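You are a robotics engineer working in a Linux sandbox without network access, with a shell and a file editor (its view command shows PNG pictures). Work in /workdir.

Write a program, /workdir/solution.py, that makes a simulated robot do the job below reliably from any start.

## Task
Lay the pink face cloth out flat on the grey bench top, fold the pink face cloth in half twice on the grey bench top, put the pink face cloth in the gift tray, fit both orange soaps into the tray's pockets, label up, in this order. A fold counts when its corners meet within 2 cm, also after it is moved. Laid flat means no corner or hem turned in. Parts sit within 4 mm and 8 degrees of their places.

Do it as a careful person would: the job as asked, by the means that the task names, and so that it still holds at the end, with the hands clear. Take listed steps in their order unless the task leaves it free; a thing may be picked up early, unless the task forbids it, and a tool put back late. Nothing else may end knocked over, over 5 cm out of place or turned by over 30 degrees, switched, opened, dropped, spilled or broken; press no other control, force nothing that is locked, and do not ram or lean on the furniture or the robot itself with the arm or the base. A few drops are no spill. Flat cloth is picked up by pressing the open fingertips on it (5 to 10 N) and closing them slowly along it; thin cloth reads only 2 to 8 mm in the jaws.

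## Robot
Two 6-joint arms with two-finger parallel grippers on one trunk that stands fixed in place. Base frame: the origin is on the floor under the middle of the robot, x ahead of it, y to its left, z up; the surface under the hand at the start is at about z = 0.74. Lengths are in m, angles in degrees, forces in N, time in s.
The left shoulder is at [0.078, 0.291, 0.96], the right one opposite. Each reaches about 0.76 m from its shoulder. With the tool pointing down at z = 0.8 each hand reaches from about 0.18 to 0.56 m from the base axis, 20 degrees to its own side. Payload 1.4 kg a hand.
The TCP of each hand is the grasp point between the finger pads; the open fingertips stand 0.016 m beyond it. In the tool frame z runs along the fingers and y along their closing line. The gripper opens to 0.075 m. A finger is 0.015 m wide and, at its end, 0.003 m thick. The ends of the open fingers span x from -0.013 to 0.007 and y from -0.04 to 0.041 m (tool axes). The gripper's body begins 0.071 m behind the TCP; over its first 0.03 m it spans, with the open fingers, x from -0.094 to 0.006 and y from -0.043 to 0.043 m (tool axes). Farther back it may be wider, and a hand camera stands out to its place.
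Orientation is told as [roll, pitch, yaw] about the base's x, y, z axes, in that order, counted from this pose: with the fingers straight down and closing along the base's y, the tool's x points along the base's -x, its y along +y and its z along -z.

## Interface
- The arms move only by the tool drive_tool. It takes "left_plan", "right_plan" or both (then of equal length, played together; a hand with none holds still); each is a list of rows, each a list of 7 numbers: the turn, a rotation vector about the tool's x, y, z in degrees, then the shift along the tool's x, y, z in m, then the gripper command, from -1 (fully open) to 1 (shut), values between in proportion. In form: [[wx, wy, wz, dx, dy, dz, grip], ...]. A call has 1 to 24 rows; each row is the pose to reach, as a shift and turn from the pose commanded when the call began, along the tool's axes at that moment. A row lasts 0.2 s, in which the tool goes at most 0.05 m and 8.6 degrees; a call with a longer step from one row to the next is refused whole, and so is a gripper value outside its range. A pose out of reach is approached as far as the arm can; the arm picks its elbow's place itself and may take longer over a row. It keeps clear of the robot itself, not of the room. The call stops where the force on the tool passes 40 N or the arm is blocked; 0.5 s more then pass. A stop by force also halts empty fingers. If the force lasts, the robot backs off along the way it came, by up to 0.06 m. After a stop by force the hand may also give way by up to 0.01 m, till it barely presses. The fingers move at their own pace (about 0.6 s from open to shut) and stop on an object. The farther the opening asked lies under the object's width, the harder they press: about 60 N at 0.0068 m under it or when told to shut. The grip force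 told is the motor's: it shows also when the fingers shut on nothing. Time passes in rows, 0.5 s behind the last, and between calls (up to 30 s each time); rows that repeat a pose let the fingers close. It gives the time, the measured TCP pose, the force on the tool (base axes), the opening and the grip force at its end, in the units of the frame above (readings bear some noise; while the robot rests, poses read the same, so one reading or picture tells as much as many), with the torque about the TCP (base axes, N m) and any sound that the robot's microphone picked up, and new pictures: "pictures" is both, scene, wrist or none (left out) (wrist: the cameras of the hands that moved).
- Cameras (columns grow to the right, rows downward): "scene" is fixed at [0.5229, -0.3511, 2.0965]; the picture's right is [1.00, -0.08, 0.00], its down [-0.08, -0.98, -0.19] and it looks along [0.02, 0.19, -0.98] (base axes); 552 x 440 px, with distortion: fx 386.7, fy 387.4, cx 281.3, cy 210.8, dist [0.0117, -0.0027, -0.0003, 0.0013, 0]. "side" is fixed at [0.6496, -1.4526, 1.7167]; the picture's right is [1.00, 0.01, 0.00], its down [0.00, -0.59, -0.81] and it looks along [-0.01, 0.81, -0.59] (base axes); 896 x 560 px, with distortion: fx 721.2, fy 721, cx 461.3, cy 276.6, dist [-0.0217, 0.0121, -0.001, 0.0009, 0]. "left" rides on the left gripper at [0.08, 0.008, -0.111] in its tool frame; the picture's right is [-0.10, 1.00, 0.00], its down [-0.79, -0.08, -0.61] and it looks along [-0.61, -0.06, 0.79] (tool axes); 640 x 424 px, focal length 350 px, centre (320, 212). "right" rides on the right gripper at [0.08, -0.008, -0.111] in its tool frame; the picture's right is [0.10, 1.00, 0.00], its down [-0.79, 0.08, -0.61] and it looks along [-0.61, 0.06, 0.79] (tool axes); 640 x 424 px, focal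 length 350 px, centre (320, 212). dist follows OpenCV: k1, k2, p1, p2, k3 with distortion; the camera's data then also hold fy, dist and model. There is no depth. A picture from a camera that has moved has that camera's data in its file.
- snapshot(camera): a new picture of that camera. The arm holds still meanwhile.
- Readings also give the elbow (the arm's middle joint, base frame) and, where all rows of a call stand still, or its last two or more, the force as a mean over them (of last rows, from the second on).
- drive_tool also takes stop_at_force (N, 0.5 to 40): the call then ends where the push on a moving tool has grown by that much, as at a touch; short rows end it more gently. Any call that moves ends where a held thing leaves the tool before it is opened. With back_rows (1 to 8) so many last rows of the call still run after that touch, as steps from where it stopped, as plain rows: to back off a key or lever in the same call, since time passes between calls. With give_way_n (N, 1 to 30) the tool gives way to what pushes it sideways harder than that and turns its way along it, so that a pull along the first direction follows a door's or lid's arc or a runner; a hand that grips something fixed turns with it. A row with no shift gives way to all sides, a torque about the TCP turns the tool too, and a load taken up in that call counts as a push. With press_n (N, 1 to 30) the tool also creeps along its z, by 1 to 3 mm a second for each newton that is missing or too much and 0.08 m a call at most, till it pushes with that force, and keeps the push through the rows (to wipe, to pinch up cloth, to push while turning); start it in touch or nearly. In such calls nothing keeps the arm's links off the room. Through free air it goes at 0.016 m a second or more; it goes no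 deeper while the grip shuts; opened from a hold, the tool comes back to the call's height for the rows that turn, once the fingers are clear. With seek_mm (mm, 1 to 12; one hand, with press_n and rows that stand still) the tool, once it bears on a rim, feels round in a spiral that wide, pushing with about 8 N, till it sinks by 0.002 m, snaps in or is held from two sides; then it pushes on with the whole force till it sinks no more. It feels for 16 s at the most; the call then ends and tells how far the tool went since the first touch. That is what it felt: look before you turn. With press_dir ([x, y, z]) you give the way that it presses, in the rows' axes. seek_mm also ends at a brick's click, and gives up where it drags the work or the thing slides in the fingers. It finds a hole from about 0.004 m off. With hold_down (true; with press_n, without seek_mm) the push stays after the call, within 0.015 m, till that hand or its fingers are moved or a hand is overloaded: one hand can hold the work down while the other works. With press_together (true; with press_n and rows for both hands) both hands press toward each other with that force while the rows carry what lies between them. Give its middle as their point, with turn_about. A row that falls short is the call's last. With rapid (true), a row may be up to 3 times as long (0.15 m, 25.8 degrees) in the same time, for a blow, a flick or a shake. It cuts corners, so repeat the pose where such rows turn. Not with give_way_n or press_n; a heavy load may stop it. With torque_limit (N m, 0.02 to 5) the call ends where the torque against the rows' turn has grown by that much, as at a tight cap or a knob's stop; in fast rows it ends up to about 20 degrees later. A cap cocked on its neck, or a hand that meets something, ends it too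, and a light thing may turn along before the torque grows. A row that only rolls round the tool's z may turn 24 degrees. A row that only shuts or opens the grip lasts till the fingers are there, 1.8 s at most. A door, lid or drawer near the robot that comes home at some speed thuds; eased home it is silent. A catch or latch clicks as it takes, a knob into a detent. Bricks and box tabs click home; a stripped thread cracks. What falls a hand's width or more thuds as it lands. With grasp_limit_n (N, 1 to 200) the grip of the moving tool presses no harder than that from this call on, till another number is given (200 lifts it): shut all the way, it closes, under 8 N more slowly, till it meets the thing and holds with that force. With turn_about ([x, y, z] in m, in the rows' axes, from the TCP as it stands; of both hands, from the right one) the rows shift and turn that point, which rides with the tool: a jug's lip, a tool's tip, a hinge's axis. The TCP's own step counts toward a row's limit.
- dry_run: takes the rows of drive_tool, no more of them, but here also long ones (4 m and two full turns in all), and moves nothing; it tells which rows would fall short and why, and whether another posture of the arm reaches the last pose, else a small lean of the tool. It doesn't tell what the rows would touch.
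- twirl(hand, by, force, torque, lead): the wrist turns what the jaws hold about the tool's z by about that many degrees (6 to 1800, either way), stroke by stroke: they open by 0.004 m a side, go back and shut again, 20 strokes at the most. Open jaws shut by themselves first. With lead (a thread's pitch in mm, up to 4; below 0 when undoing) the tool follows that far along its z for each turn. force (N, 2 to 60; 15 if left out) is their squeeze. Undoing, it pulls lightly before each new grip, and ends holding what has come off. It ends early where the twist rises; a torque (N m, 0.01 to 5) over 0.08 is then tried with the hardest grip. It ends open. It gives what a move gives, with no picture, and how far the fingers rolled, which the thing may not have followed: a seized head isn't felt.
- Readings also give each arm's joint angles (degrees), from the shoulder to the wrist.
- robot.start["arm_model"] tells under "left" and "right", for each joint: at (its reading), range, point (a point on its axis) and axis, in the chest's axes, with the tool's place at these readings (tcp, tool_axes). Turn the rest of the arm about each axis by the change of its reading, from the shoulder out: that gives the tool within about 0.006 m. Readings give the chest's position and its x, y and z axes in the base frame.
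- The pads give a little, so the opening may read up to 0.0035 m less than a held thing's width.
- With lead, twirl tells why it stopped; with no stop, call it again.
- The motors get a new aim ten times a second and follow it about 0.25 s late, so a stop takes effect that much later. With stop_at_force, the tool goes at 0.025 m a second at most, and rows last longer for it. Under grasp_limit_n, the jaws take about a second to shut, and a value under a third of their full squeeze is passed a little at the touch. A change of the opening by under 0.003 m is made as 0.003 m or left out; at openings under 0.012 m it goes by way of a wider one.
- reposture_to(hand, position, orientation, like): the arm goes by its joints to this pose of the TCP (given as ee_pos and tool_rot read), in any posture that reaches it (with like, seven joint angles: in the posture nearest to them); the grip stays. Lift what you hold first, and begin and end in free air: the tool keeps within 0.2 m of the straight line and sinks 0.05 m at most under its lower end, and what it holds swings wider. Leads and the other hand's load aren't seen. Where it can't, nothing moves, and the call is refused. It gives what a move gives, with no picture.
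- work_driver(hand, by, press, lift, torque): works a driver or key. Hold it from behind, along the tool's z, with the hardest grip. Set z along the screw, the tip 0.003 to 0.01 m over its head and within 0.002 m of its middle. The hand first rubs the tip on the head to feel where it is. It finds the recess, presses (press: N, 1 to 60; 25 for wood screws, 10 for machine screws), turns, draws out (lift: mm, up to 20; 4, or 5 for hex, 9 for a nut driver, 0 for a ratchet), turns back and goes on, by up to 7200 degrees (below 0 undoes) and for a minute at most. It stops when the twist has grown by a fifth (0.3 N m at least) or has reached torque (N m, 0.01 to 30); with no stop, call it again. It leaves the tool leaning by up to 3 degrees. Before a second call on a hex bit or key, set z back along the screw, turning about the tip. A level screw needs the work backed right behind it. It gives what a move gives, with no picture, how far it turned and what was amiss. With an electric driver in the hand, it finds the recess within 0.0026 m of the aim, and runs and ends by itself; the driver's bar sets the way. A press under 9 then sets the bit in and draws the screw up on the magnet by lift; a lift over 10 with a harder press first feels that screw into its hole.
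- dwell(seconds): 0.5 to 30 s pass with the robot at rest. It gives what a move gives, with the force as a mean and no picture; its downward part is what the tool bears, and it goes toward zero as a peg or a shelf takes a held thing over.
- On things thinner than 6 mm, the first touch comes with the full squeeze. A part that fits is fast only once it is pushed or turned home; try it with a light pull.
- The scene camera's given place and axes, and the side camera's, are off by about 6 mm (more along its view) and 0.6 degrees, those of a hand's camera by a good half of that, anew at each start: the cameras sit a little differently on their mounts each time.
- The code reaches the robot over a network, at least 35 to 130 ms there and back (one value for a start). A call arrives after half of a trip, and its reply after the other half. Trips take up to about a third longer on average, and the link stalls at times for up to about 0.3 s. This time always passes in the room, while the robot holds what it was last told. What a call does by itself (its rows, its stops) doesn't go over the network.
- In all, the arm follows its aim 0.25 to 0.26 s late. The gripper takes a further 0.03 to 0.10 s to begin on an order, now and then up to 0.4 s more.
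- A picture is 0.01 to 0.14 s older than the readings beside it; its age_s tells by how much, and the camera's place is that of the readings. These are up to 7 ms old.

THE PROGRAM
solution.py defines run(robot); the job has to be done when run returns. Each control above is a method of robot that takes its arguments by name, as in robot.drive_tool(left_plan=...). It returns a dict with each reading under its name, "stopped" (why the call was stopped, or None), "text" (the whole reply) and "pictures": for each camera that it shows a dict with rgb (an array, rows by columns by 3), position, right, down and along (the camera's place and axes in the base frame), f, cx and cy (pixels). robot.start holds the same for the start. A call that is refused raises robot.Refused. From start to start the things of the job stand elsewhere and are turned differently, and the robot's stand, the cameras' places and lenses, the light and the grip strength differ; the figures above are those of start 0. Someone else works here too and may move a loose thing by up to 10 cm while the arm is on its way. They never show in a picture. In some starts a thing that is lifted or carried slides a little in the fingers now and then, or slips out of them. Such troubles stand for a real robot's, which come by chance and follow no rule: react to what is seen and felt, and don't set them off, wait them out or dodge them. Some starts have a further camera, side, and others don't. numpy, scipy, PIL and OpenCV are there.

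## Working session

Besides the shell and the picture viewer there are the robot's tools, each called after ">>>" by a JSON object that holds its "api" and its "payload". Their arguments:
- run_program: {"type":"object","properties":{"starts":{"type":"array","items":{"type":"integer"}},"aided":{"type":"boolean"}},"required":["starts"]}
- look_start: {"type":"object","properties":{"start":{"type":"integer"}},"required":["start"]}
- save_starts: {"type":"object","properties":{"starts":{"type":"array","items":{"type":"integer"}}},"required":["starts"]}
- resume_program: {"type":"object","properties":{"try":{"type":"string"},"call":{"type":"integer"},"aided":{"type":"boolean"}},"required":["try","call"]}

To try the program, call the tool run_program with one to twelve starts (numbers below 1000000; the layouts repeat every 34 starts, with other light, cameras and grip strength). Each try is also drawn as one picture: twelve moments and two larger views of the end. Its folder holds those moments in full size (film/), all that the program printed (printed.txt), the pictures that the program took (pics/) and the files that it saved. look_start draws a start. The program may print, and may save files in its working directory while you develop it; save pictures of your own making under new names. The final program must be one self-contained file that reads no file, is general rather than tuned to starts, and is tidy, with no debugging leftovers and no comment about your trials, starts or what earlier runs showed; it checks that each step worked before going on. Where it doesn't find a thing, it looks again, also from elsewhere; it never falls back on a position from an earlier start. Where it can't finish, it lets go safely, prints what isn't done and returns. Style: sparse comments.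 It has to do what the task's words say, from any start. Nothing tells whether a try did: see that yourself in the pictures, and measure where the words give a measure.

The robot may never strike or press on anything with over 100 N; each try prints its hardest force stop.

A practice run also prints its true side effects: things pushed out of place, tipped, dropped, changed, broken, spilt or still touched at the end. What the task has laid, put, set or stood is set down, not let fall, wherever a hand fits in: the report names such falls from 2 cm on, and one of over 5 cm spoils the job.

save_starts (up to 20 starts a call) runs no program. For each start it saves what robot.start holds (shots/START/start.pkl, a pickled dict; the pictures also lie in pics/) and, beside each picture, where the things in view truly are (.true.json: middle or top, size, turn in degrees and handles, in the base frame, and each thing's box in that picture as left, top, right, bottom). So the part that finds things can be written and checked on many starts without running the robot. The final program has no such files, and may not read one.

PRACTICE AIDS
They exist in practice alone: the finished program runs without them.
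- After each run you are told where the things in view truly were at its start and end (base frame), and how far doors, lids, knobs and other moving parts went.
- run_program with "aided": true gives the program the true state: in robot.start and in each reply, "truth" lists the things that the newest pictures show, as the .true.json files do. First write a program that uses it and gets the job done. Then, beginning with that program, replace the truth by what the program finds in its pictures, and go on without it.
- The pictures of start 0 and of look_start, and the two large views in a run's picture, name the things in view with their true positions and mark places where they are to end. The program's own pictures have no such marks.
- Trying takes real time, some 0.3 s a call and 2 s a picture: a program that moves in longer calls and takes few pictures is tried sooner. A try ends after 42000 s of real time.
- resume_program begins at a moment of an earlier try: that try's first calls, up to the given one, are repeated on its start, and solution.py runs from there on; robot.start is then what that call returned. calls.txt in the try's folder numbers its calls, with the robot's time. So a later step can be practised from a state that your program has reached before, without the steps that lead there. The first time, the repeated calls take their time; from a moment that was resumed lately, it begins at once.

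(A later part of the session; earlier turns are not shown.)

```bash
cd /workdir && sed -n 1,480p solution.py
```

```text
"""Spread a face cloth, fold it twice, lay it in the gift tray and seat two soaps."""
import itertools
import math
import re

import cv2
import numpy as np
from scipy.optimize import least_squares
from scipy.spatial.transform import Rotation as Rot

BENCH = 0.74
TIP = 0.016
SPAN = 0.075
CLOTH = 0.265
SIGN = {'left': 1.0, 'right': -1.0}
HANDS = tuple(SIGN)
UP = np.array([0.0, 0.0, 1.0])
DOWN = np.diag([-1.0, 1.0, -1.0])


class Failed(Exception):
    """A step that did not work."""


# ---------------------------------------------------------------- geometry

def norm(v):
    return float(np.linalg.norm(v))


def unit(v):
    return np.asarray(v, float) / max(norm(v), 1e-9)


def bearing(v):
    return math.degrees(math.atan2(v[1], v[0]))


def heading(a):
    return np.array([math.cos(math.radians(a)), math.sin(math.radians(a))])


def left_of(v):
    return np.array([-v[1], v[0]])


def wrap(a, period=360):
    return (a + period / 2) % period - period / 2


def rx(a):
    c, s = math.cos(a), math.sin(a)
    return np.array([[1, 0, 0], [0, c, -s], [0, s, c]])


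def ry(a):
    c, s = math.cos(a), math.sin(a)
    return np.array([[c, 0, s], [0, 1, 0], [-s, 0, c]])


def rz(a):
    c, s = math.cos(a), math.sin(a)
    return np.array([[c, -s, 0], [s, c, 0], [0, 0, 1]])


def turn_of(vector):
    return cv2.Rodrigues(np.asarray(vector, float))[0]


def turn_between(a, b):
    return Rot.from_matrix(a.T @ b).as_rotvec()


def tool(yaw, pitch=0.0, roll=0.0):
    """Fingers down and closing across `yaw`; pitch points them along it, roll to its left."""
    return rz(math.radians(yaw)) @ rx(math.radians(roll)) @ ry(-math.radians(pitch)) @ DOWN


def over(xy, height, R):
    """TCP position that has the fingertips `height` above the bench at xy."""
    return np.array([xy[0], xy[1], BENCH + height]) - TIP * R[:, 2]


def tips(p, R):
    return p + TIP * R[:, 2]


# ---------------------------------------------------------------- arm model

UPPER, FORE, WRIST, BEND = 0.264, 0.2522, 0.0737, math.radians(13.76)
HAND = np.array([0.044, 0.0, 0.1666])
LIMITS = np.radians([[-144, 169], [-84, 114], [38, 171], [-82, 82], [7, 173], [-112, 112]])
STIFFNESS = np.array([80.0, 80.0, 80.0, 10.0, 10.0, 10.0])
FRICTION = np.radians([0.3, 1.2, 0.9, 0.65, 0.4, 0.55])
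# Spheres round the gripper, the wrist and the camera: tool x, y, z and radius.
BULK = np.array([[0, 0.03, 0, 0.012], [0, -0.03, 0, 0.012], [-0.02, 0.04, -0.09, 0.022],
                 [-0.02, -0.04, -0.09, 0.022], [-0.06, 0, -0.095, 0.045],
                 [-0.044, 0, -0.1666, 0.069], [0.09, 0, -0.111, 0.02]])
PLATFORM = np.array([0.175, 0.41, 0.865])


def base_of(hand):
    return np.array([0.06, 0.3 * SIGN[hand], 0.96])


def forward(hand, q):
    """TCP position, orientation and position Jacobian at joint angles q."""
    s = SIGN[hand]
    A = rz(-s * q[0])

    def link(a):
        return A[:, 0] * math.sin(a) + UP * math.cos(a)

    shoulder = base_of(hand) + 0.02 * A[:, 0]
    elbow = shoulder + UPPER * link(q[1])
    knuckle = elbow + FORE * link(q[1] + q[2] - BEND)
    pitch = q[1] + q[2] + q[3]
    wrist = knuckle + WRIST * link(pitch)
    B = A @ ry(pitch - math.pi)
    C = B @ rx(s * (q[4] - math.pi / 2))
    R = C @ rz(s * q[5]) @ DOWN
    p = wrist + R @ HAND
    axes = np.array([-s * UP, A[:, 1], A[:, 1], A[:, 1], s * B[:, 0], s * C[:, 2]])
    points = np.array([base_of(hand), shoulder, elbow, knuckle, wrist, wrist])
    return p, R, np.cross(axes, p - points).T


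def inverse(hand, p, R):
    s = SIGN[hand]
    w = p - R @ HAND - base_of(hand)
    azimuth = math.atan2(w[1], w[0])
    M = rz(-azimuth) @ R @ DOWN
    pitch = math.atan2(M[0, 2], M[2, 2]) + math.pi
    x = math.hypot(w[0], w[1]) - 0.02 - WRIST * math.sin(pitch)
    z = w[2] - WRIST * math.cos(pitch)
    k = (x * x + z * z - UPPER ** 2 - FORE ** 2) / (2 * UPPER * FORE)
    if abs(k) > 1:
        return None
    bend = math.acos(k)
    lift = math.atan2(x, z) - math.atan2(FORE * math.sin(bend), UPPER + FORE * k)
    side = math.asin(-max(-1.0, min(1.0, M[1, 2])))
    return np.array([-s * azimuth, lift, bend + BEND, pitch - lift - bend - BEND,
                     s * side + math.pi / 2, s * math.atan2(M[1, 0], M[1, 1])])


def reaches(hand, p, R):
    q = inverse(hand, p, R)
    if q is None or (q < LIMITS[:, 0]).any() or (q > LIMITS[:, 1]).any():
        return False
    centres = p + BULK[:, :3] @ R.T
    beyond = np.maximum(np.c_[centres[:, 0], abs(centres[:, 1]), centres[:, 2]] - PLATFORM, 0)
    post = np.linalg.norm(centres[:, :2] - base_of(hand)[:2], axis=1) - 0.06
    return bool((np.minimum(np.linalg.norm(beyond, axis=1), post) > BULK[:, 3]).all())


def gap_between(a, b):
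    """Free room between two grippers at poses a and b."""
    ca, cb = a[0] + BULK[:, :3] @ a[1].T, b[0] + BULK[:, :3] @ b[1].T
    return float((np.linalg.norm(ca[:, None] - cb, axis=2) - BULK[:, 3, None] - BULK[:, 3]).min())


def leaning(hand, xy, height, R):
    """The pose nearest to R with the fingertips at a place, leaning as far as the reach needs."""
    out = unit(np.asarray(xy) - base_of(hand)[:2])
    axis = np.array([out[1], -out[0], 0])
    for twist in (0, 10, -10, 20, -20, 35, -35):
        for tilt in [*range(0, 76, 2), *range(-2, -30, -2)]:
            Q = turn_of(axis * math.radians(tilt)) @ rz(math.radians(twist)) @ R
            if reaches(hand, over(xy, height, Q), Q):
                return over(xy, height, Q), Q
    raise Failed(f'the {hand} hand cannot reach [{xy[0]:.2f}, {xy[1]:.2f}]')


def grasps(hand, xy, wanted, slack=0):
    """Ways to set the fingertips down at xy, near one of the (yaw, roll) wanted: (cost, orientation)."""
    found = []
    margin = 0.012 * unit(np.asarray(xy) - base_of(hand)[:2])
    for rank, (yaw, roll) in enumerate(wanted):
        for off in range(-slack, slack + 1, 10 if slack > 20 else 5):
            for pitch in range(-32, 37, 4):
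                R = tool(yaw + off, pitch, roll)
                if all(reaches(hand, over(xy + k * margin, z, R), R) for k, z in ((-0.5, -0.02), (1, 0), (1, 0.04))):
                    found.append((abs(off) + 0.7 * abs(pitch) + 12 * rank, R))
    return sorted(found, key=lambda f: f[0])


def across(direction):
    """Both ways of closing the fingers across a direction."""
    return [(bearing(direction), 0), (bearing(direction) + 180, 0)]


def along(inward, lean):
    """Both ways of closing the fingers along a direction, pointing into it by `lean`."""
    return [(bearing(inward) - 90, lean), (bearing(inward) + 90, -lean)]


def yaw_of(R):
    return bearing(R[:, 1]) - 90


def pitch_of(R):
    return math.degrees(math.asin(R[:2, 2] @ heading(yaw_of(R))))


# ---------------------------------------------------------------- pictures

# Corners of a finger in the tool frame, y counted outward from its pad.
FINGER = np.array([[0.008, 0, 0.016], [0.008, 0.003, 0.016], [-0.013, 0, 0.016], [-0.013, 0.003, 0.016],
                   [0.007, 0.025, -0.05], [0.007, -0.001, -0.05], [-0.05, -0.001, -0.05],
                   [-0.04, 0.028, -0.05], [0.007, 0.025, -0.075]])
HOUSING = np.array([[x, y, z] for x in (0.006, -0.09) for y in (-0.046, 0.046) for z in (-0.056, -0.1)])


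class View:
    """A picture with its camera, and its colours as measured against the grey bench."""

    def __init__(self, picture):
        self.rgb = np.asarray(picture['rgb'], np.float32)
        self.at = np.array(picture['position'], float)
        u, _, vt = np.linalg.svd([picture['right'], picture['down'], picture['along']])
        self.axes = u @ vt
        self.K = np.array([[picture['f'], 0, picture['cx']],
                           [0, picture.get('fy') or picture['f'], picture['cy']], [0, 0, 1.0]])
        self.dist = np.array(np.zeros(5) if picture.get('dist') is None else picture['dist'], float)
        self.seen = np.ones(self.rgb.shape[:2], np.uint8)
        self.grey = None

    def pixels(self, points):
        c = (np.asarray(points, float) - self.at) @ self.axes.T
        depth = np.maximum(c[..., 2], 1e-3)
        x, y = c[..., 0] / depth, c[..., 1] / depth
        k1, k2, p1, p2, k3 = self.dist
        r2 = np.minimum(x * x + y * y, 2.0)
        g = 1 + r2 * (k1 + r2 * (k2 + r2 * k3))
        x, y = x * g + 2 * p1 * x * y + p2 * (r2 + 2 * x * x), y * g + p1 * (r2 + 2 * y * y) + 2 * p2 * x * y
        return np.stack([self.K[0, 0] * x + self.K[0, 2], self.K[1, 1] * y + self.K[1, 2]], -1)

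    def hide(self, points):
        hull = cv2.convexHull(self.pixels(points).astype(np.int32))
        cv2.fillConvexPoly(self.seen, hull, 0)
        cv2.polylines(self.seen, [hull], True, 0, 4)

    def hide_gripper(self, p, R, width):
        for part in [HOUSING] + [(FINGER + [0, width / 2, 0]) * [1, s, 1] for s in (1, -1)]:
            self.hide(p + part @ R.T)

    def hide_pink(self):
        r, g, b = cv2.split(cv2.blur(self.rgb, (5, 5)) / self.grey)
        pink = (r > 1.1 * g) & (g - b < 0.03 * g + 0.4 * (r - g))
        pink = cv2.morphologyEx(pink.astype(np.uint8), cv2.MORPH_OPEN, np.ones((7, 7), np.uint8))
        self.seen[cv2.dilate(pink, np.ones((9, 9), np.uint8)) > 0] = 0

    def mount_error(self, p, R, width):
        """How far the camera sits from its given place, in tool axes, going by the fingertips."""
        ends = p + np.array([[0.007, s * (width / 2 + 0.0016), TIP] for s in (1, -1)]) @ R.T
        grey = cv2.GaussianBlur(self.rgb.mean(2), (0, 0), 0.8)
        found = []
        for u, v in self.pixels(ends).astype(int):
            window = grey[v - 30:v + 40, u - 32:u + 33]
            dark, bright = np.percentile(window, (4, 60))
            labels = cv2.connectedComponents((window < (dark + bright) / 2).astype(np.uint8))[1]
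            rows, columns = np.nonzero(labels == np.bincount(labels[-1], minlength=2)[1:].argmax() + 1)
            if bright < 1.6 * dark or not len(rows) or rows.min() < 3:
                return None
            end = columns[rows < rows.min() + 3]
            if np.ptp(end) > 14:
                return None
            found.append([u - 32 + end.mean(), v - 30 + rows.min() - 0.5])
        fit = least_squares(lambda d: (self.pixels(ends - R @ d) - found).ravel(), np.zeros(3), x_scale=0.001)
        return fit.x if abs(fit.fun).max() < 4 and norm(fit.x) < 0.015 else None

    def balance(self, region, cast=0.25):
        """Take the least reddish of the common tones as the bench's grey; returns the camera's colour cast so far."""
        rgb = cv2.blur(self.rgb, (5, 5))
        px = rgb[(region > 0) & (rgb.max(2) < 250) & (rgb.min(2) > 45)][::3]
        red, blue = np.log(px[:, [0, 2]] / px[:, 1:2]).T
        if len(px) > 2000:
            cast = np.clip(np.percentile(red, 15), -0.25, cast)
        plain = (abs(red - cast) < 0.145) & (abs(blue + 0.05 + 0.5 * cast) < 0.18)
        self.grey = np.median(px[plain], 0) if plain.sum() > 200 else np.full(3, 160.0)
        return cast


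class Patch:
    """A view redrawn from straight above on a level plane; columns run along x, rows along y."""

    def __init__(self, view, low, high, res, z=BENCH + 0.003):
        self.low, self.res = np.array(low, float), res
        xs, ys = np.meshgrid(np.arange(low[0], high[0], res), np.arange(low[1], high[1], res))
        uv = view.pixels(np.stack([xs, ys, np.full_like(xs, z)], -1)).astype(np.float32)
        rgb = cv2.remap(view.rgb, uv, None, cv2.INTER_LINEAR, borderMode=cv2.BORDER_REPLICATE)
        self.seen = cv2.remap(view.seen, uv, None, cv2.INTER_NEAREST) > 0
        self.xy = np.stack([xs, ys], -1)
        rgb = cv2.GaussianBlur(rgb, (0, 0), 0.8)
        self.glare = rgb[..., 0] > 249
        rgb = rgb * (view.grey[1] / view.grey)
        self.light = rgb[..., 1] / view.grey[1]
        self.red = (rgb[..., 0] - rgb[..., 1]) / (rgb[..., 1] + 12)
        self.yellow = (rgb[..., 1] - rgb[..., 2]) / (rgb[..., 1] + 12)

    def place(self, px):
        return self.low + np.asarray(px, float) * self.res

    def pink(self):
        level = np.where(self.yellow < 0.03 + 0.4 * self.red, self.red, 0).astype(np.float32)
        size = int(0.03 / self.res) | 1
        smooth = cv2.blur(level, (size // 5 | 1, size // 5 | 1))
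        peak = cv2.dilate(smooth, np.ones((size, size), np.uint8))
        # The cloth is the first thing to be overexposed, and then loses its colour.
        mask = (level > np.clip(0.5 * peak, 0.06, 0.17)) | (self.glare & (self.yellow < 0.09))
        mask &= self.seen & (self.light > 0.2)
        return cv2.morphologyEx(mask.astype(np.uint8), cv2.MORPH_OPEN, np.ones((3, 3), np.uint8))

    def wood(self):
        return ramp(self.yellow, 0.08, 0.18) * ramp(self.red, -0.08, -0.02) * self.seen

    def mean_over(self, level, yaw, *boxes):
        """At each place, the mean level in boxes (x, y, half length, half width) turned by yaw."""
        half = int(max(math.hypot(abs(x) + a, abs(y) + b) for x, y, a, b in boxes) / self.res) + 2
        xy = np.stack(np.meshgrid(*[np.arange(-half, half + 1) * self.res] * 2), -1)
        u, v = xy @ heading(yaw), xy @ heading(yaw + 90)
        kernel = sum(np.clip(0.5 + np.minimum(a - abs(u - x), b - abs(v - y)) / self.res, 0, 1)
                     for x, y, a, b in boxes)
        return cv2.filter2D(level.astype(np.float32), -1, kernel / kernel.sum(), borderType=cv2.BORDER_CONSTANT)


def ramp(level, start, end):
    return np.clip((level - start) / (end - start), 0, 1)


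def fit_line(points):
    middle = points.mean(0)
    return middle, np.linalg.svd(points - middle, full_matrices=False)[2][0]


def crossing(a, b):
    return a[0] + a[1] * np.linalg.solve(np.c_[a[1], -b[1]], b[0] - a[0])[0]


class Corner:
    def __init__(self, index, xy, inward, angle):
        self.index, self.xy, self.inward, self.angle = index, xy, inward, angle


class Outline:
    """The cloth's silhouette: points 2 mm apart, anticlockwise, and its corners."""

    STEP = 0.002

    def __init__(self, points):
        if cv2.contourArea(points.astype(np.float32), True) < 0:
            points = points[::-1]
        points = sum(np.roll(points, k, 0) for k in range(-2, 3)) / 5
        ring = np.vstack([points, points[:1]])
        run = np.r_[0, np.cumsum(np.linalg.norm(np.diff(ring, axis=0), axis=1))]
        at = np.arange(0, run[-1], self.STEP)
        self.points = np.c_[np.interp(at, run, ring[:, 0]), np.interp(at, run, ring[:, 1])]
        m = cv2.moments((self.points * 1000).astype(np.float32))
        self.area = m['m00'] / 1e6
        self.centre = np.array([m['m10'], m['m01']]) / m['m00'] / 1000
        self.corners = self.find_corners()

    def stretch(self, a, b):
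        return self.points[np.arange(a, b + 1) % len(self.points)]

    def find_corners(self):
        pts = self.points
        ahead = np.roll(pts, -14, 0) - np.roll(pts, -3, 0)
        behind = np.roll(pts, 3, 0) - np.roll(pts, 14, 0)
        bend = wrap(np.degrees(np.arctan2(ahead[:, 1], ahead[:, 0]) - np.arctan2(behind[:, 1], behind[:, 0])))
        bend = sum(np.roll(bend, k) for k in range(-3, 4)) / 7
        peak = np.max([np.roll(bend, k) for k in range(-12, 13)], 0)
        corners = []
        for i in np.flatnonzero((bend >= peak) & (bend > 38)):
            inward = unit(unit(ahead[i]) - unit(behind[i]))
            near = self.stretch(i - 6, i + 6)
            k = int(np.argmin(near @ inward))
            corners.append(Corner(i + k - 6, near[k], inward, 180 - bend[i]))
        return corners

    def between(self, a, b):
        return self.stretch(a.index, a.index + (b.index - a.index) % len(self.points))

    def bulge(self, a, b):
        """How far the outline strays from the straight line from corner a on to corner b."""
        return float(abs((self.between(a, b) - a.xy) @ left_of(unit(b.xy - a.xy))).max())

    def quad(self):
        """The four crossings of the sides of the enclosing rectangle, each side fitted by itself."""
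        box = cv2.boxPoints(cv2.minAreaRect((self.points * 1000).astype(np.float32))) / 1000
        if cv2.contourArea(box.astype(np.float32), True) < 0:
            box = box[::-1]
        ends = [int(np.argmin(np.linalg.norm(self.points - c, axis=1))) for c in box]
        lines = []
        for a, b in zip(ends, ends[1:] + ends[:1]):
            side = self.stretch(a, a + (b - a) % len(self.points))
            lines.append(fit_line(side[len(side) // 10:len(side) - len(side) // 10]))
        return np.array([crossing(lines[i - 1], lines[i]) for i in range(4)])

    def is_like(self, other):
        return np.linalg.norm(self.points[::5, None] - other.points, axis=2).min(1).mean() < 0.005

    def is_flat(self):
        if self.area < 0.955 * CLOTH ** 2:
            return False
        quad = self.quad()
        sides = np.linalg.norm(quad - np.roll(quad, 1, 0), axis=1)
        cut = max(np.linalg.norm(self.points - c, axis=1).min() for c in quad)
        return sides.min() > 0.955 * CLOTH and cut < 0.011

    def is_folded(self, length, width):
        """Whether it is about a rectangle of these shares of the cloth's side."""
        if not -0.04 < self.area / CLOTH ** 2 - length * width < 0.075:
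            return False
        quad = self.quad()
        sides = np.sort(np.linalg.norm(quad - np.roll(quad, 1, 0), axis=1))
        return abs(sides - 0.01 - CLOTH * np.repeat([width, length], 2)).max() < 0.035


def find_cloth(view):
    patch = Patch(view, (0.05, -0.85), (1.0, 0.95), 0.0015)
    mask = cv2.morphologyEx(patch.pink(), cv2.MORPH_CLOSE, np.ones((3, 3), np.uint8))
    contours = cv2.findContours(mask, cv2.RETR_EXTERNAL, cv2.CHAIN_APPROX_NONE)[0]
    best, most = None, 0.03
    for contour in contours:
        if 0.006 < cv2.contourArea(contour) * patch.res ** 2 < 1.4 * CLOTH ** 2:
            inside = cv2.drawContours(np.zeros_like(mask), [contour], 0, 1, -1) > 0
            pinkness = np.percentile(patch.red[inside] - patch.yellow[inside], 80)
            if pinkness > most:
                best, most = contour, pinkness
    return None if best is None else Outline(patch.place(best[:, 0]))


def match_outline(view, points, xy, radius, search, z):
    """Where a hand camera sees the stretch of the outline round xy: the shift, or None."""
    res, half = 0.001, 1.5 * radius + search
    patch = Patch(view, xy - half, xy + half, res, BENCH + z)
    sample = np.where(patch.seen, 2.0 * patch.pink() - 1, 0)
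    pad = int(search / res)
    drawn = np.zeros(np.add(sample.shape, 2 * pad), np.uint8)
    cv2.fillPoly(drawn, [np.round(((points - patch.low) / res + pad) * 8).astype(np.int32)], 1, shift=3)
    drawn = 2 * drawn.astype(np.float32) - 1
    shifts = (pad - np.stack(np.meshgrid(np.arange(2 * pad + 1), np.arange(2 * pad + 1)), -1)) * res
    shift = np.zeros(2)
    for spread in (max(radius, 0.8 * search), radius, radius):
        weight = np.exp(-((patch.xy - xy - shift) ** 2).sum(-1) / (2 * spread ** 2)) * patch.seen
        if (weight * (sample > 0)).sum() < 0.03 * weight.sum():
            return None
        score = cv2.matchTemplate(drawn, (sample * weight / weight.sum()).astype(np.float32), cv2.TM_CCORR)
        best = np.unravel_index(np.argmax(score - 0.015 * (shifts ** 2).sum(-1) / search ** 2), score.shape)
        shift = shifts[best]
    return shift if score[best] > 0.7 and abs(shift).max() < search else None


def span_of(view, xy, way, out, heights):
    """The length of a fold's lower part from its free end to its crease, along the side near xy; or None."""
    span = 0.0
    for ahead, z in zip((way, -way), heights):
        patch = Patch(view, xy - 0.17, xy + 0.17, 0.0008, BENCH + z)
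        mask = cv2.morphologyEx(patch.pink(), cv2.MORPH_CLOSE, np.ones((5, 5), np.uint8))
        contours = cv2.findContours(mask, cv2.RETR_EXTERNAL, cv2.CHAIN_APPROX_NONE)[0]
        if not contours:
            return None
        x, y = np.array([ahead, out]) @ (patch.place(max(contours, key=cv2.contourArea)[:, 0]) - xy).T
        end = abs(y - 0.015) < 0.05
        end &= x > x[end].max(initial=0) - 0.02
        depth = y[end].max(initial=0) - y
        lane = end & (depth > 0.025) & (depth < 0.06)
        if not lane.any():
            return None
        span += np.median(x[lane])
    return span


# ---------------------------------------------------------------- motion

class Arm:
    """What one arm was told, what it is meant to do, and how it lags."""

    def __init__(self, pose, width):
```

```bash
cd /workdir && sed -n 480,960p solution.py
```

```text
    def __init__(self, pose, width):
        self.sent = self.goal = pose
        self.width = width
        self.adrift = False
        self.side = np.zeros(6)
        self.lead = np.array([-FRICTION, FRICTION])
        self.mounts = []
        self.cast = 0.25


class Rig:
    """Moves the hands through absolute poses, leading each joint by its friction."""

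    def __init__(self, robot):
        self.robot = robot
        self.reply = robot.start
        self.scene = None, None
        self.has_side = 'side' in self.reply.get('pictures', {})
        self.arms = {h: Arm(self.pose(h), 0.0 if self.squeeze(h) > 3 else self.width(h)) for h in HANDS}
        for hand in HANDS:
            if hand in self.reply.get('pictures', {}):
                self.hand_view(hand)

    def pose(self, hand):
        R = Rot.from_euler('xyz', self.reply[hand + '_tool_rot'], degrees=True).as_matrix() @ DOWN
        return np.array(self.reply[hand + '_ee_pos'], float), R

    def width(self, hand):
        return self.reply[hand + '_width']

    def squeeze(self, hand):
        return self.reply[hand + '_finger_force']

    def aims(self, hand, poses, push):
        arm = self.arms[hand]
        before, aims = inverse(hand, *arm.goal), []
        for p, R, width in poses:
            q = inverse(hand, p, R)
            if q is not None and before is not None:
                arm.side = np.clip(arm.side + (q - before) / math.radians(0.25), -1, 1)
                lead = arm.lead.mean(0) + arm.side * (arm.lead[1] - arm.lead[0]) / 2
                if push:
                    lead = lead - push * forward(hand, q)[2][2] / STIFFNESS
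                p, R, _ = forward(hand, q + lead)
            aims.append((p, R, width))
            before = q
        return aims

    @staticmethod
    def subdivide(starts, paths, step, degrees):
        rows, now = {h: [] for h in paths}, dict(starts)
        for stops in zip(*paths.values()):
            legs, count = {}, 1
            for hand, stop in zip(paths, stops):
                p0, R0, w0 = now[hand]
                now[hand] = p, R, w = [old if new is None else new for old, new in zip(now[hand], stop)]
                legs[hand] = p0, R0, w0, p - p0, turn_between(R0, R), w - w0
                count = max(count, math.ceil(norm(p - p0) / step - 1e-6),
                            math.ceil(math.degrees(norm(legs[hand][4])) / degrees - 1e-6))
            for hand, (p0, R0, w0, dp, dr, dw) in legs.items():
                rows[hand] += [(p0 + f * dp, R0 @ turn_of(f * dr), w0 + f * dw)
                               for f in np.arange(1, count + 1) / count]
        return rows

    def plans(self, rows):
        plans = {}
        for hand, poses in rows.items():
            (p0, R0), before = self.arms[hand].sent, np.zeros(3)
            plan = plans[hand + '_plan'] = []
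            for p, R, width in poses:
                turn = np.degrees(turn_between(R0, R))
                before = min((turn, turn - 360 * unit(turn)), key=lambda t: norm(t - before))
                plan.append(np.r_[before, R0.T @ (p - p0), np.clip(round(1 - 2 * width / SPAN, 4), -1, 1)].tolist())
        return plans

    def feasible(self, rows):
        sparse = {h: r[::-math.ceil(len(r) / 24)][::-1] for h, r in rows.items()}
        text = self.robot.dry_run(**self.plans(sparse))['text']
        return 'fall short' not in text

    def move(self, paths, step=0.03, push=0.0, hold=0, check=False, pictures=None, **options):
        """Play paths of (position, orientation, opening), None keeping a value; True if not cut short."""
        arms = {h: self.arms[h] for h in paths}
        sides = {h: a.side for h, a in arms.items()}
        pace = 3 if options.get('rapid') else 1
        poses = self.subdivide({h: (*a.goal, a.width) for h, a in arms.items()}, paths, step, 7.5 * pace)
        aims = {h: self.aims(h, poses[h], push) for h in arms}
        rows = self.subdivide({h: (*a.sent, a.width) for h, a in arms.items()}, aims, 0.049 * pace, 8.4 * pace)
        if check and not self.feasible(rows):
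            for hand, arm in arms.items():
                arm.side = sides[hand]
            return False
        rows = {h: r + r[-1:] * hold for h, r in rows.items()}
        left = len(next(iter(rows.values())))
        while left:
            done = min(left, 24)
            extra = {'pictures': pictures} if pictures and done == left else {}
            self.reply = self.robot.drive_tool(**self.plans({h: r[:done] for h, r in rows.items()}),
                                               **options, **extra)
            short = re.findall(r'out of reach.*?row (\d+).*?short by ([\d.]+) m', self.reply['text'])
            if short:
                done = min(int(row) for row, _ in short)
            for hand, arm in arms.items():
                *arm.sent, arm.width = rows[hand][done - 1]
                arm.adrift |= bool(short)
            if self.reply['stopped'] or any(float(by) > 0.003 for _, by in short):
                for hand, arm in arms.items():
                    arm.goal, arm.side = self.pose(hand), np.zeros(6)
                    if self.reply['stopped']:
                        arm.sent, arm.adrift = arm.goal, True
                return False
            rows, left = {h: r[done:] for h, r in rows.items()}, left - done
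        for hand, arm in arms.items():
            arm.goal = poses[hand][-1][:2]
        return True

    def stay(self, hands, rows=1, **options):
        return self.move({h: [(None, None, None)] * rows for h in hands}, **options)

    def grip(self, hands, width, **options):
        return self.move({h: [(None, None, width)] for h in hands}, **options)

    def travel(self, goals, width=None, then=None, **options):
        """Go to poses through free air along the joints' own arcs, and on through `then`."""
        paths = {}
        for hand, goal in goals.items():
            q0, q1 = inverse(hand, *self.arms[hand].goal), inverse(hand, *goal)
            paths[hand] = [(*goal, width)] if q0 is None else (q0, q1)
        count = 1
        for hand, ends in paths.items():
            if len(ends) == 2:
                (p0, R0), (p1, R1) = self.arms[hand].goal, goals[hand]
                count = max(count, math.ceil(norm(p1 - p0) / 0.037),
                            math.ceil(math.degrees(norm(turn_between(R0, R1))) / 7))
        for hand, ends in paths.items():
            if len(ends) == 2:
                floor = min(self.arms[hand].goal[0][2], goals[hand][0][2])
                steps = [forward(hand, ends[0] + (ends[1] - ends[0]) * k / count)[:2] for k in range(1, count + 1)]
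                paths[hand] = [(np.r_[p[:2], max(p[2], floor)], R, width) for p, R in steps]
            else:
                paths[hand] = ends * count
            paths[hand] += then[hand] if then else []
        return self.move(paths, step=0.044, check=True, **options)

    def settle(self, hands, within=0.002, tries=3, **options):
        """Work off what the joints' friction has left of the error."""
        for _ in range(tries):
            astray = []
            for hand in hands:
                arm, now = self.arms[hand], self.pose(hand)
                if norm(now[0] - arm.goal[0]) < within and norm(turn_between(now[1], arm.goal[1])) < 0.02:
                    continue
                wanted, reached = inverse(hand, *arm.goal), inverse(hand, *now)
                if wanted is None or reached is None:
                    continue
                astray.append(hand)
                for j, error in enumerate(wanted - reached):
                    if abs(error) > math.radians(0.07):
                        if abs(arm.side[j]) > 0.9:
                            arm.lead[int(arm.side[j] > 0), j] += 0.9 * error
                        arm.side[j] = math.copysign(1, error)
                arm.lead = np.clip(arm.lead, np.array([-FRICTION, FRICTION]) - 0.025,
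                                   np.array([-FRICTION, FRICTION]) + 0.025)
            if not astray:
                break
            self.stay(hands, 2, **options)

    def rise(self, hands, height, width=None):
        """Straight up until the fingertips are that high."""
        paths = {}
        for hand in hands:
            p, R = self.arms[hand].goal
            end = tips(p, R)
            if end[2] < BENCH + height - 0.002:
                paths[hand] = [(*leaning(hand, end[:2], height, R), width)]
        return self.move(paths) if paths else True

    def park(self, hands=HANDS):
        """Out of the way at the sides, with open fingers."""
        goals = {}
        for hand in hands:
            R = tool(55 * SIGN[hand])
            goal = over((0.21, 0.53 * SIGN[hand]), 0.17, R), R
            if norm(self.arms[hand].goal[0] - goal[0]) > 0.01:
                goals[hand] = goal
        self.rise(goals, 0.1)
        if goals and not self.travel(goals, SPAN):
            for hand in goals:
                self.arms[hand].adrift = True
        for hand, (p, R) in goals.items():
            arm = self.arms[hand]
            if arm.adrift:
                rpy = Rot.from_matrix(R @ DOWN).as_euler('xyz', degrees=True)
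                try:
                    self.reply = self.robot.reposture_to(hand=hand, position=p.tolist(), orientation=rpy.tolist())
                except self.robot.Refused:
                    continue
                arm.sent = arm.goal = self.pose(hand) if self.reply['stopped'] else (p, R)
                arm.side, arm.adrift = np.zeros(6), False

    def hand_view(self, hand):
        """The hand camera's picture in the last reply, placed by the fingertips that it shows."""
        if hand not in self.reply.get('pictures', {}):
            self.stay([hand], pictures='wrist')
        arm, view = self.arms[hand], View(self.reply['pictures'][hand])
        p, R = self.pose(hand)
        if self.width(hand) > 0.035 and self.squeeze(hand) < 2:
            error = view.mount_error(p, R, self.width(hand))
            if error is not None:
                arm.mounts.append(error)
        if arm.mounts:
            view.at = view.at + R @ np.median(arm.mounts, 0)
        view.hide_gripper(p, R, self.width(hand))
        arm.cast = view.balance(view.seen, arm.cast)
        return view

    def fixed_view(self, camera='scene'):
        reply = self.robot.snapshot(camera=camera)
        view = View(reply['pictures'][camera])
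        ahead = [[0.3, -0.3, BENCH], [0.75, -0.3, BENCH], [0.75, 0.35, BENCH], [0.3, 0.35, BENCH]]
        region = cv2.fillConvexPoly(np.zeros_like(view.seen), view.pixels(ahead).astype(np.int32), 1)
        view.balance(region)
        return view

    def outlooks(self):
        """Views of the bench: the scene camera's first, then those from elsewhere."""
        self.park()
        if self.scene[0] is not self.reply:
            self.scene = self.reply, self.fixed_view()
        yield self.scene[1]
        yield self.fixed_view()
        if self.has_side:
            yield self.fixed_view('side')
        for y in (0.25, 0.0):
            for hand in HANDS:
                R = tool(0, 55)
                if self.travel({hand: leaning(hand, (0.4, y * SIGN[hand]), 0.4, R)}, hold=1, pictures='wrist'):
                    view = self.hand_view(hand)
                    self.park()
                    yield view

    def search(self, finder, what):
        for view in self.outlooks():
            found = finder(view)
            if found:
                return found
        raise Failed(f'{what} is not to be seen')


# ---------------------------------------------------------------- the tray and the soaps

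# The tray's frame lies at the middle of its rim, x toward the pockets; a soap's at its centre, x lengthwise.
TRAY = np.array([0.134, 0.103, 0.032])
WALL, DIVIDER = 0.006, 0.069
BED, HALF_BED = np.array([-0.031, 0, -0.027]), 0.097
POCKETS = np.array([[0.1, 0.0462, -0.003], [0.1, -0.0462, -0.003]])
LIP, POCKET_DEPTH = np.array([0.022, 0.0277, 0]), 0.008
SOAP, ROUND, BAND = np.array([0.026, 0.02, 0.01]), 0.0018, 0.0143
CUBE = np.array([[x, y, z] for x in (1, -1) for y in (1, -1) for z in (1, -1)])
BRIGHT, WARM, WOODEN = np.array([[0.4, 0.4, 0.4], [1, 0, -1], [1, 1, -1]])


def level_pose(xy, z, yaw):
    return np.array([xy[0], xy[1], z]), rz(math.radians(yaw))


def points_of(pose, points):
    return pose[0] + np.asarray(points, float) @ pose[1].T


def within(frame, pose):
    """A pose as told in another's frame."""
    return frame[1].T @ (pose[0] - frame[0]), frame[1].T @ pose[1]


def carried(frame, pose):
    return frame[0] + frame[1] @ pose[0], frame[1] @ pose[1]


def tray_edges():
    """Edges as (start, end, the way across them, the colour that is lost on crossing)."""
    x, y = TRAY[:2] - WALL / 2
    bars = [((-x, y, 0), (x, y, 0)), ((x, y, 0), (x, -y, 0)), ((x, -y, 0), (-x, -y, 0)),
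            ((-x, -y, 0), (-x, y, 0)), ((DIVIDER, y, 0), (DIVIDER, -y, 0))]
    edges = []
    for a, b in np.array(bars):
        run = unit(b - a) * WALL
        for out in (np.cross(run, UP), np.cross(UP, run)):
            edges.append((a + run + out / 2, b - run + out / 2, out, WOODEN))
    for pocket, side in itertools.product(POCKETS, ((1, 0, 0), (-1, 0, 0), (0, 1, 0), (0, -1, 0))):
        middle, run = pocket + side * LIP, 0.9 * np.cross(side, UP) * LIP
        edges.append((middle - run, middle + run, -np.array(side), BRIGHT))
    return edges


def soap_edges(eye, sunk):
    """The edges of a soap that are seen from `eye`, a point in its frame; a pocket hides the foot of a `sunk` one."""
    x, y, z = np.eye(3)
    core, edges = SOAP - ROUND, []
    faces = [s * axis for axis in (z, y, x) for s in (1, -1)]
    shown = [face @ eye > abs(face) @ SOAP + 0.05 * norm(eye) for face in faces]
    for i, face in enumerate(faces):
        for j, other in enumerate(faces):
            if not shown[i] or face @ other or shown[j] and i > 0:
                continue
            run, axis = np.cross(face, other), (face + other) * core
            out = unit(face + other) if shown[j] else unit(np.cross(run, eye - axis))
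            middle, end = axis + ROUND * out * np.sign(out @ (face + other)), abs(run) @ core
            spans = [(-end, -BAND - 0.001), (BAND + 0.001, end)] if run @ x else [(-end, end)]
            if shown[j]:
                spans = [(0.002 - BAND, BAND - 0.002)] if run @ x else spans
            edges += [(middle + a * run, middle + b * run, other, BRIGHT if shown[j] else WARM) for a, b in spans]
        if shown[i] and not face @ x:
            run = np.cross(face, x) * core
            edges += [(face * SOAP + s * BAND * x - run, face * SOAP + s * BAND * x + run, -s * x, WARM)
                      for s in (1, -1)]
    floor = np.array([-1, -1, -0.002 if sunk else -1])
    return [(np.maximum(a, floor), np.maximum(b, floor), *rest) for a, b, *rest in edges if max(a[2], b[2]) > floor[2]]


def fit_edges(view, edges, pose, doubt, step, blurs):
    """Pull a pose, known to `doubt` (shifts, turns), onto the picture's edges: (share of them found, pose)."""
    rows = [(a + f * (b - a), unit(b - a), unit(out), colour) for a, b, out, colour in edges
            for f in np.linspace(0, 1, int(norm(b - a) / step) + 2)]
    points, tangents, outs, colours = map(np.array, zip(*rows))
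    image = cv2.GaussianBlur(view.rgb / view.grey.astype(np.float32), (0, 0), 0.7)
    prior = np.diag(1 / np.r_[doubt[:3], np.radians(doubt[3:])] ** 2)
    x = np.zeros(6)

    def moved(x):
        return pose[0] + x[:3], turn_of(x[3:]) @ pose[1]

    def project(x, offset=0):
        return view.pixels(points_of(moved(x), points + offset))

    def drops(at, normal, offsets):
        uv = (at[:, None] + offsets[:, None] * normal[:, None]).astype(np.float32)
        gap = (1.2 * normal[:, None]).astype(np.float32)
        before, after = (cv2.remap(image, uv + s * gap, None, cv2.INTER_LINEAR) for s in (-1, 1))
        seen = np.minimum(*(cv2.remap(view.seen, uv + 2 * s * gap, None, cv2.INTER_NEAREST) for s in (-1, 1)))
        return np.maximum(((before - after) * colours[:, None]).sum(-1), 0) * seen, seen

    for blur in blurs:
        at = project(x)
        normal = (project(x, 1e-3 * tangents) - at)[:, ::-1] * [1, -1]
        normal *= np.sign((normal * (project(x, 1e-3 * outs) - at)).sum(1, keepdims=True))
        normal /= np.linalg.norm(normal, axis=1, keepdims=True) + 1e-9
        offsets = np.arange(-2 * blur - 1, 2 * blur + 1.1, 0.5)
        pull = drops(at, normal, offsets)[0] ** 3 * np.exp(-0.5 * (offsets / blur) ** 2)
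        shift = pull @ offsets / (pull.sum(1) + 1e-9)
        weight = np.minimum(np.cbrt(pull.max(1)) / 0.15, 1) ** 2 / (blur ** 2 + 2 * shift ** 2) / 4
        J = np.stack([((project(x + d) - at) * normal).sum(1) / 1e-4 for d in 1e-4 * np.eye(6)], 1)
        x += np.linalg.solve(J.T * weight @ J + prior, J.T @ (weight * shift) * 1.3 - prior @ x)
    drop, seen = drops(project(x), normal, np.zeros(1))
    return float(np.minimum(drop / 0.12, 1).sum() / max(seen.sum(), 0.25 * len(seen))), moved(x)


def fit_tray(view, pose, doubt, blurs=(8, 6, 5, 4, 3, 3, 2, 2, 1.5, 1.5, 1.5)):
    return fit_edges(view, tray_edges(), pose, doubt, 0.003, blurs)


def fit_soap(view, pose, doubt, sunk):
    for stage in ((8, 6, 5, 4, 3, 3, 2, 2), (2, 1.5, 1.5, 1.5)):
        edges = soap_edges(pose[1].T @ (view.at - pose[0]), sunk)
        if not edges:
            return 0.0, pose
        score, pose = fit_edges(view, edges, pose, doubt, 0.0012, stage)
    return score, pose


def best_of(fits):
    return max(fits, key=lambda fit: fit[0])


def rough_tray(view, low, high, yaws, least=0.2):
    """The place and yaw, but for a half turn, at which the tray's outline best fits the wood in view."""
    patch = Patch(view, low, high, 0.004, BENCH + 0.02)
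    wood, (a, b) = (2 * patch.wood() - 1) * patch.seen * (1 - patch.pink()), TRAY[:2]
    margin = [(s * (a + 0.02), 0, 0.015, b) for s in (1, -1)] + [(0, s * (b + 0.02), a, 0.015) for s in (1, -1)]
    scores = np.array([patch.mean_over(wood, yaw, (0, 0, a, b)) - 0.5 * patch.mean_over(wood, yaw, *margin)
                       for yaw in yaws])
    k, row, column = np.unravel_index(scores.argmax(), scores.shape)
    return (patch.xy[row, column], yaws[k]) if scores.max() > least else None


def find_tray(view):
    """The tray's pose in a fixed camera's picture, or None."""
    rough = rough_tray(view, (0.05, -0.85), (1.0, 0.75), np.arange(0, 180, 5))
    if rough is None:
        return None
    score, pose = best_of(fit_tray(view, level_pose(rough[0], BENCH + TRAY[2], rough[1] + flip),
                                   (0.02, 0.02, 0.005, 0.3, 0.3, 5), (4, 3, 3, 2, 2, 1.5, 1.5))
                          for flip in (0, 180))
    return pose if score > 0.35 else None


def follow_tray(view, pose):
    """The tray's pose if it has been pushed away from `pose`, else None; a hand may hide half of it."""
    xy, doubt = pose[0][:2], (0.02, 0.02, 0.002, 0.3, 0.3, 3)
    place, yaw = rough_tray(view, xy - 0.3, xy + 0.3, bearing(pose[1][:, 0]) + np.arange(-10, 11, 5), -math.inf)
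    starts = [pose] + [level_pose(place + 0.012 * k * heading(yaw + 90 * i), pose[0][2], yaw)
                       for i, k in ((0, 0), (0, 1), (1, 1), (2, 1), (3, 1))]
    old, *others = [fit_tray(view, start, doubt, (4, 3, 3, 2, 2, 1.5, 1.5)) for start in starts]
    score, new = best_of([(old[0] + 0.06, old[1]), *others])
    return new if score > 0.3 and norm(new[0] - pose[0]) > 0.015 else None


def sight_tray(view, guess, least=0.62):
    """The tray's full pose in a hand camera's picture, or None."""
    doubt = (0.02, 0.02, 0.012, 4, 4, 5)
    fits = [fit_tray(view, guess, doubt)]
    if fits[0][0] < 0.85:
        rough = rough_tray(view, guess[0][:2] - 0.3, guess[0][:2] + 0.3,
                           bearing(guess[1][:, 0]) + np.arange(-30, 31, 5))
        for dx, dy in [(0, 0), (1, 0), (-1, 0), (0, 1), (0, -1), (1, 1), (1, -1), (-1, 1), (-1, -1)] if rough else []:
            start = level_pose(rough[0] + 0.011 * np.array([dx, dy]), BENCH + TRAY[2], rough[1])
            fits.append(fit_tray(view, start, doubt, (14, 12, 10, 8, 8, 6, 6, 5, 4, 3, 3, 2, 2, 1.5, 1.5)))
    score, pose = best_of(fits)
    return pose if score > least else None


def sight_soap(view, guess, spread=0.008, sunk=False, least=0.6):
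    """The full pose of a soap that lies about at `guess`, or None."""
    doubt = (0.01, 0.01, 0.008, 4, 4, 10)
    offsets = [(0, 0, 0), (1, 0, 0), (-1, 0, 0), (0, 1, 0), (0, -1, 0), (0, 0, 1), (0, 0, -1)]
    fits = [fit_soap(view, (guess[0] + spread * np.array(offset), guess[1]), doubt, sunk) for offset in offsets]
    score, pose = best_of(fits)
    return pose if score > least else None


def on_edge(soap):
    return abs(soap[1][2, 2]) < 0.7


def rolled(soap):
    """A soap's pose after it has rolled on the spot, from a face onto its edge or back."""
    p, R = level_pose(soap[0], soap[0][2], bearing(soap[1][:, 0]))
    rise = (SOAP[1] - SOAP[2]) * UP
    return (p - rise, R) if on_edge(soap) else (p + rise, R @ rx(math.pi / 2))


def shows_label(view, soap):
    """Whether a soap lies with the label's green stripe on top."""
    face = SOAP * [(x, y, 1) for x in np.linspace(-0.45, 0.45, 10) for y in np.linspace(-0.9, 0.9, 19)]
    uv = view.pixels(points_of(soap, face)).astype(np.float32)
    red, green, _ = (cv2.remap(view.rgb, uv[None], None, cv2.INTER_LINEAR)[0] / view.grey).T
    return not on_edge(soap) and np.mean(green > 1.2 * red) > 0.04


def find_soaps(view, low=(0.1, -0.7), high=(0.78, 0.6), z=BENCH + 0.014, share=0.0):
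    """Rough poses of the soaps, those that show their label first."""
    patch = Patch(view, low, high, 0.002, z + SOAP[2])
    orange = ramp(patch.red + patch.yellow, 0, 0.9) * patch.seen
    green = ramp(patch.red, 0, -0.4) * (patch.yellow > -0.02) * patch.seen
    middle, half, yaws, scores = (SOAP[0] + BAND) / 2, (SOAP[0] - BAND) / 2, np.arange(0, 180, 10), []
    for yaw in yaws:
        ends = np.minimum(*(patch.mean_over(orange, yaw, (s * middle, 0, half, SOAP[1])) for s in (1, -1)))
        band = patch.mean_over(orange, yaw, (0, 0, BAND - 0.003, SOAP[1]))
        stripe = np.maximum(*(patch.mean_over(green, yaw, (0, s * 0.015, 0.012, 0.005)) for s in (1, -1)))
        scores.append(np.maximum(ends - band, 0) * (0.25 + ramp(stripe, 0.02, 0.3)))
    scores = np.array(scores)
    best, found = scores.max(0), []
    while best.max() > max(0.045, share * scores.max()) and len(found) < 4:
        spot = np.unravel_index(best.argmax(), best.shape)
        found.append(level_pose(patch.xy[spot], z, yaws[scores[:, spot[0], spot[1]].argmax()]))
        best[np.linalg.norm(patch.xy - patch.xy[spot], axis=2) < 0.055] = 0
    return found


# ---------------------------------------------------------------- the cloth

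# The height of the cloth's silhouette by its layers; 3 stands for a heap.
EDGE = {1: 0.003, 2: 0.013, 3: 0.009, 4: 0.02}
BED_LEVEL = TRAY[2] + BED[2]
# The packet hangs by its open corner, so it is drawn down along its diagonal: (to the spine, to its left, up).
DESCENT = ((0.06, 0.038, 0.18), (0.06, 0.038, 0.13), (0.053, 0.035, 0.1), (0.034, 0.02, 0.069),
           (0.012, 0.007, 0.046), (0, 0, 0.032), (0, 0, 0.024))


class Spot:
    """A pinch at `at`, steered by the outline's point `mark`.
```

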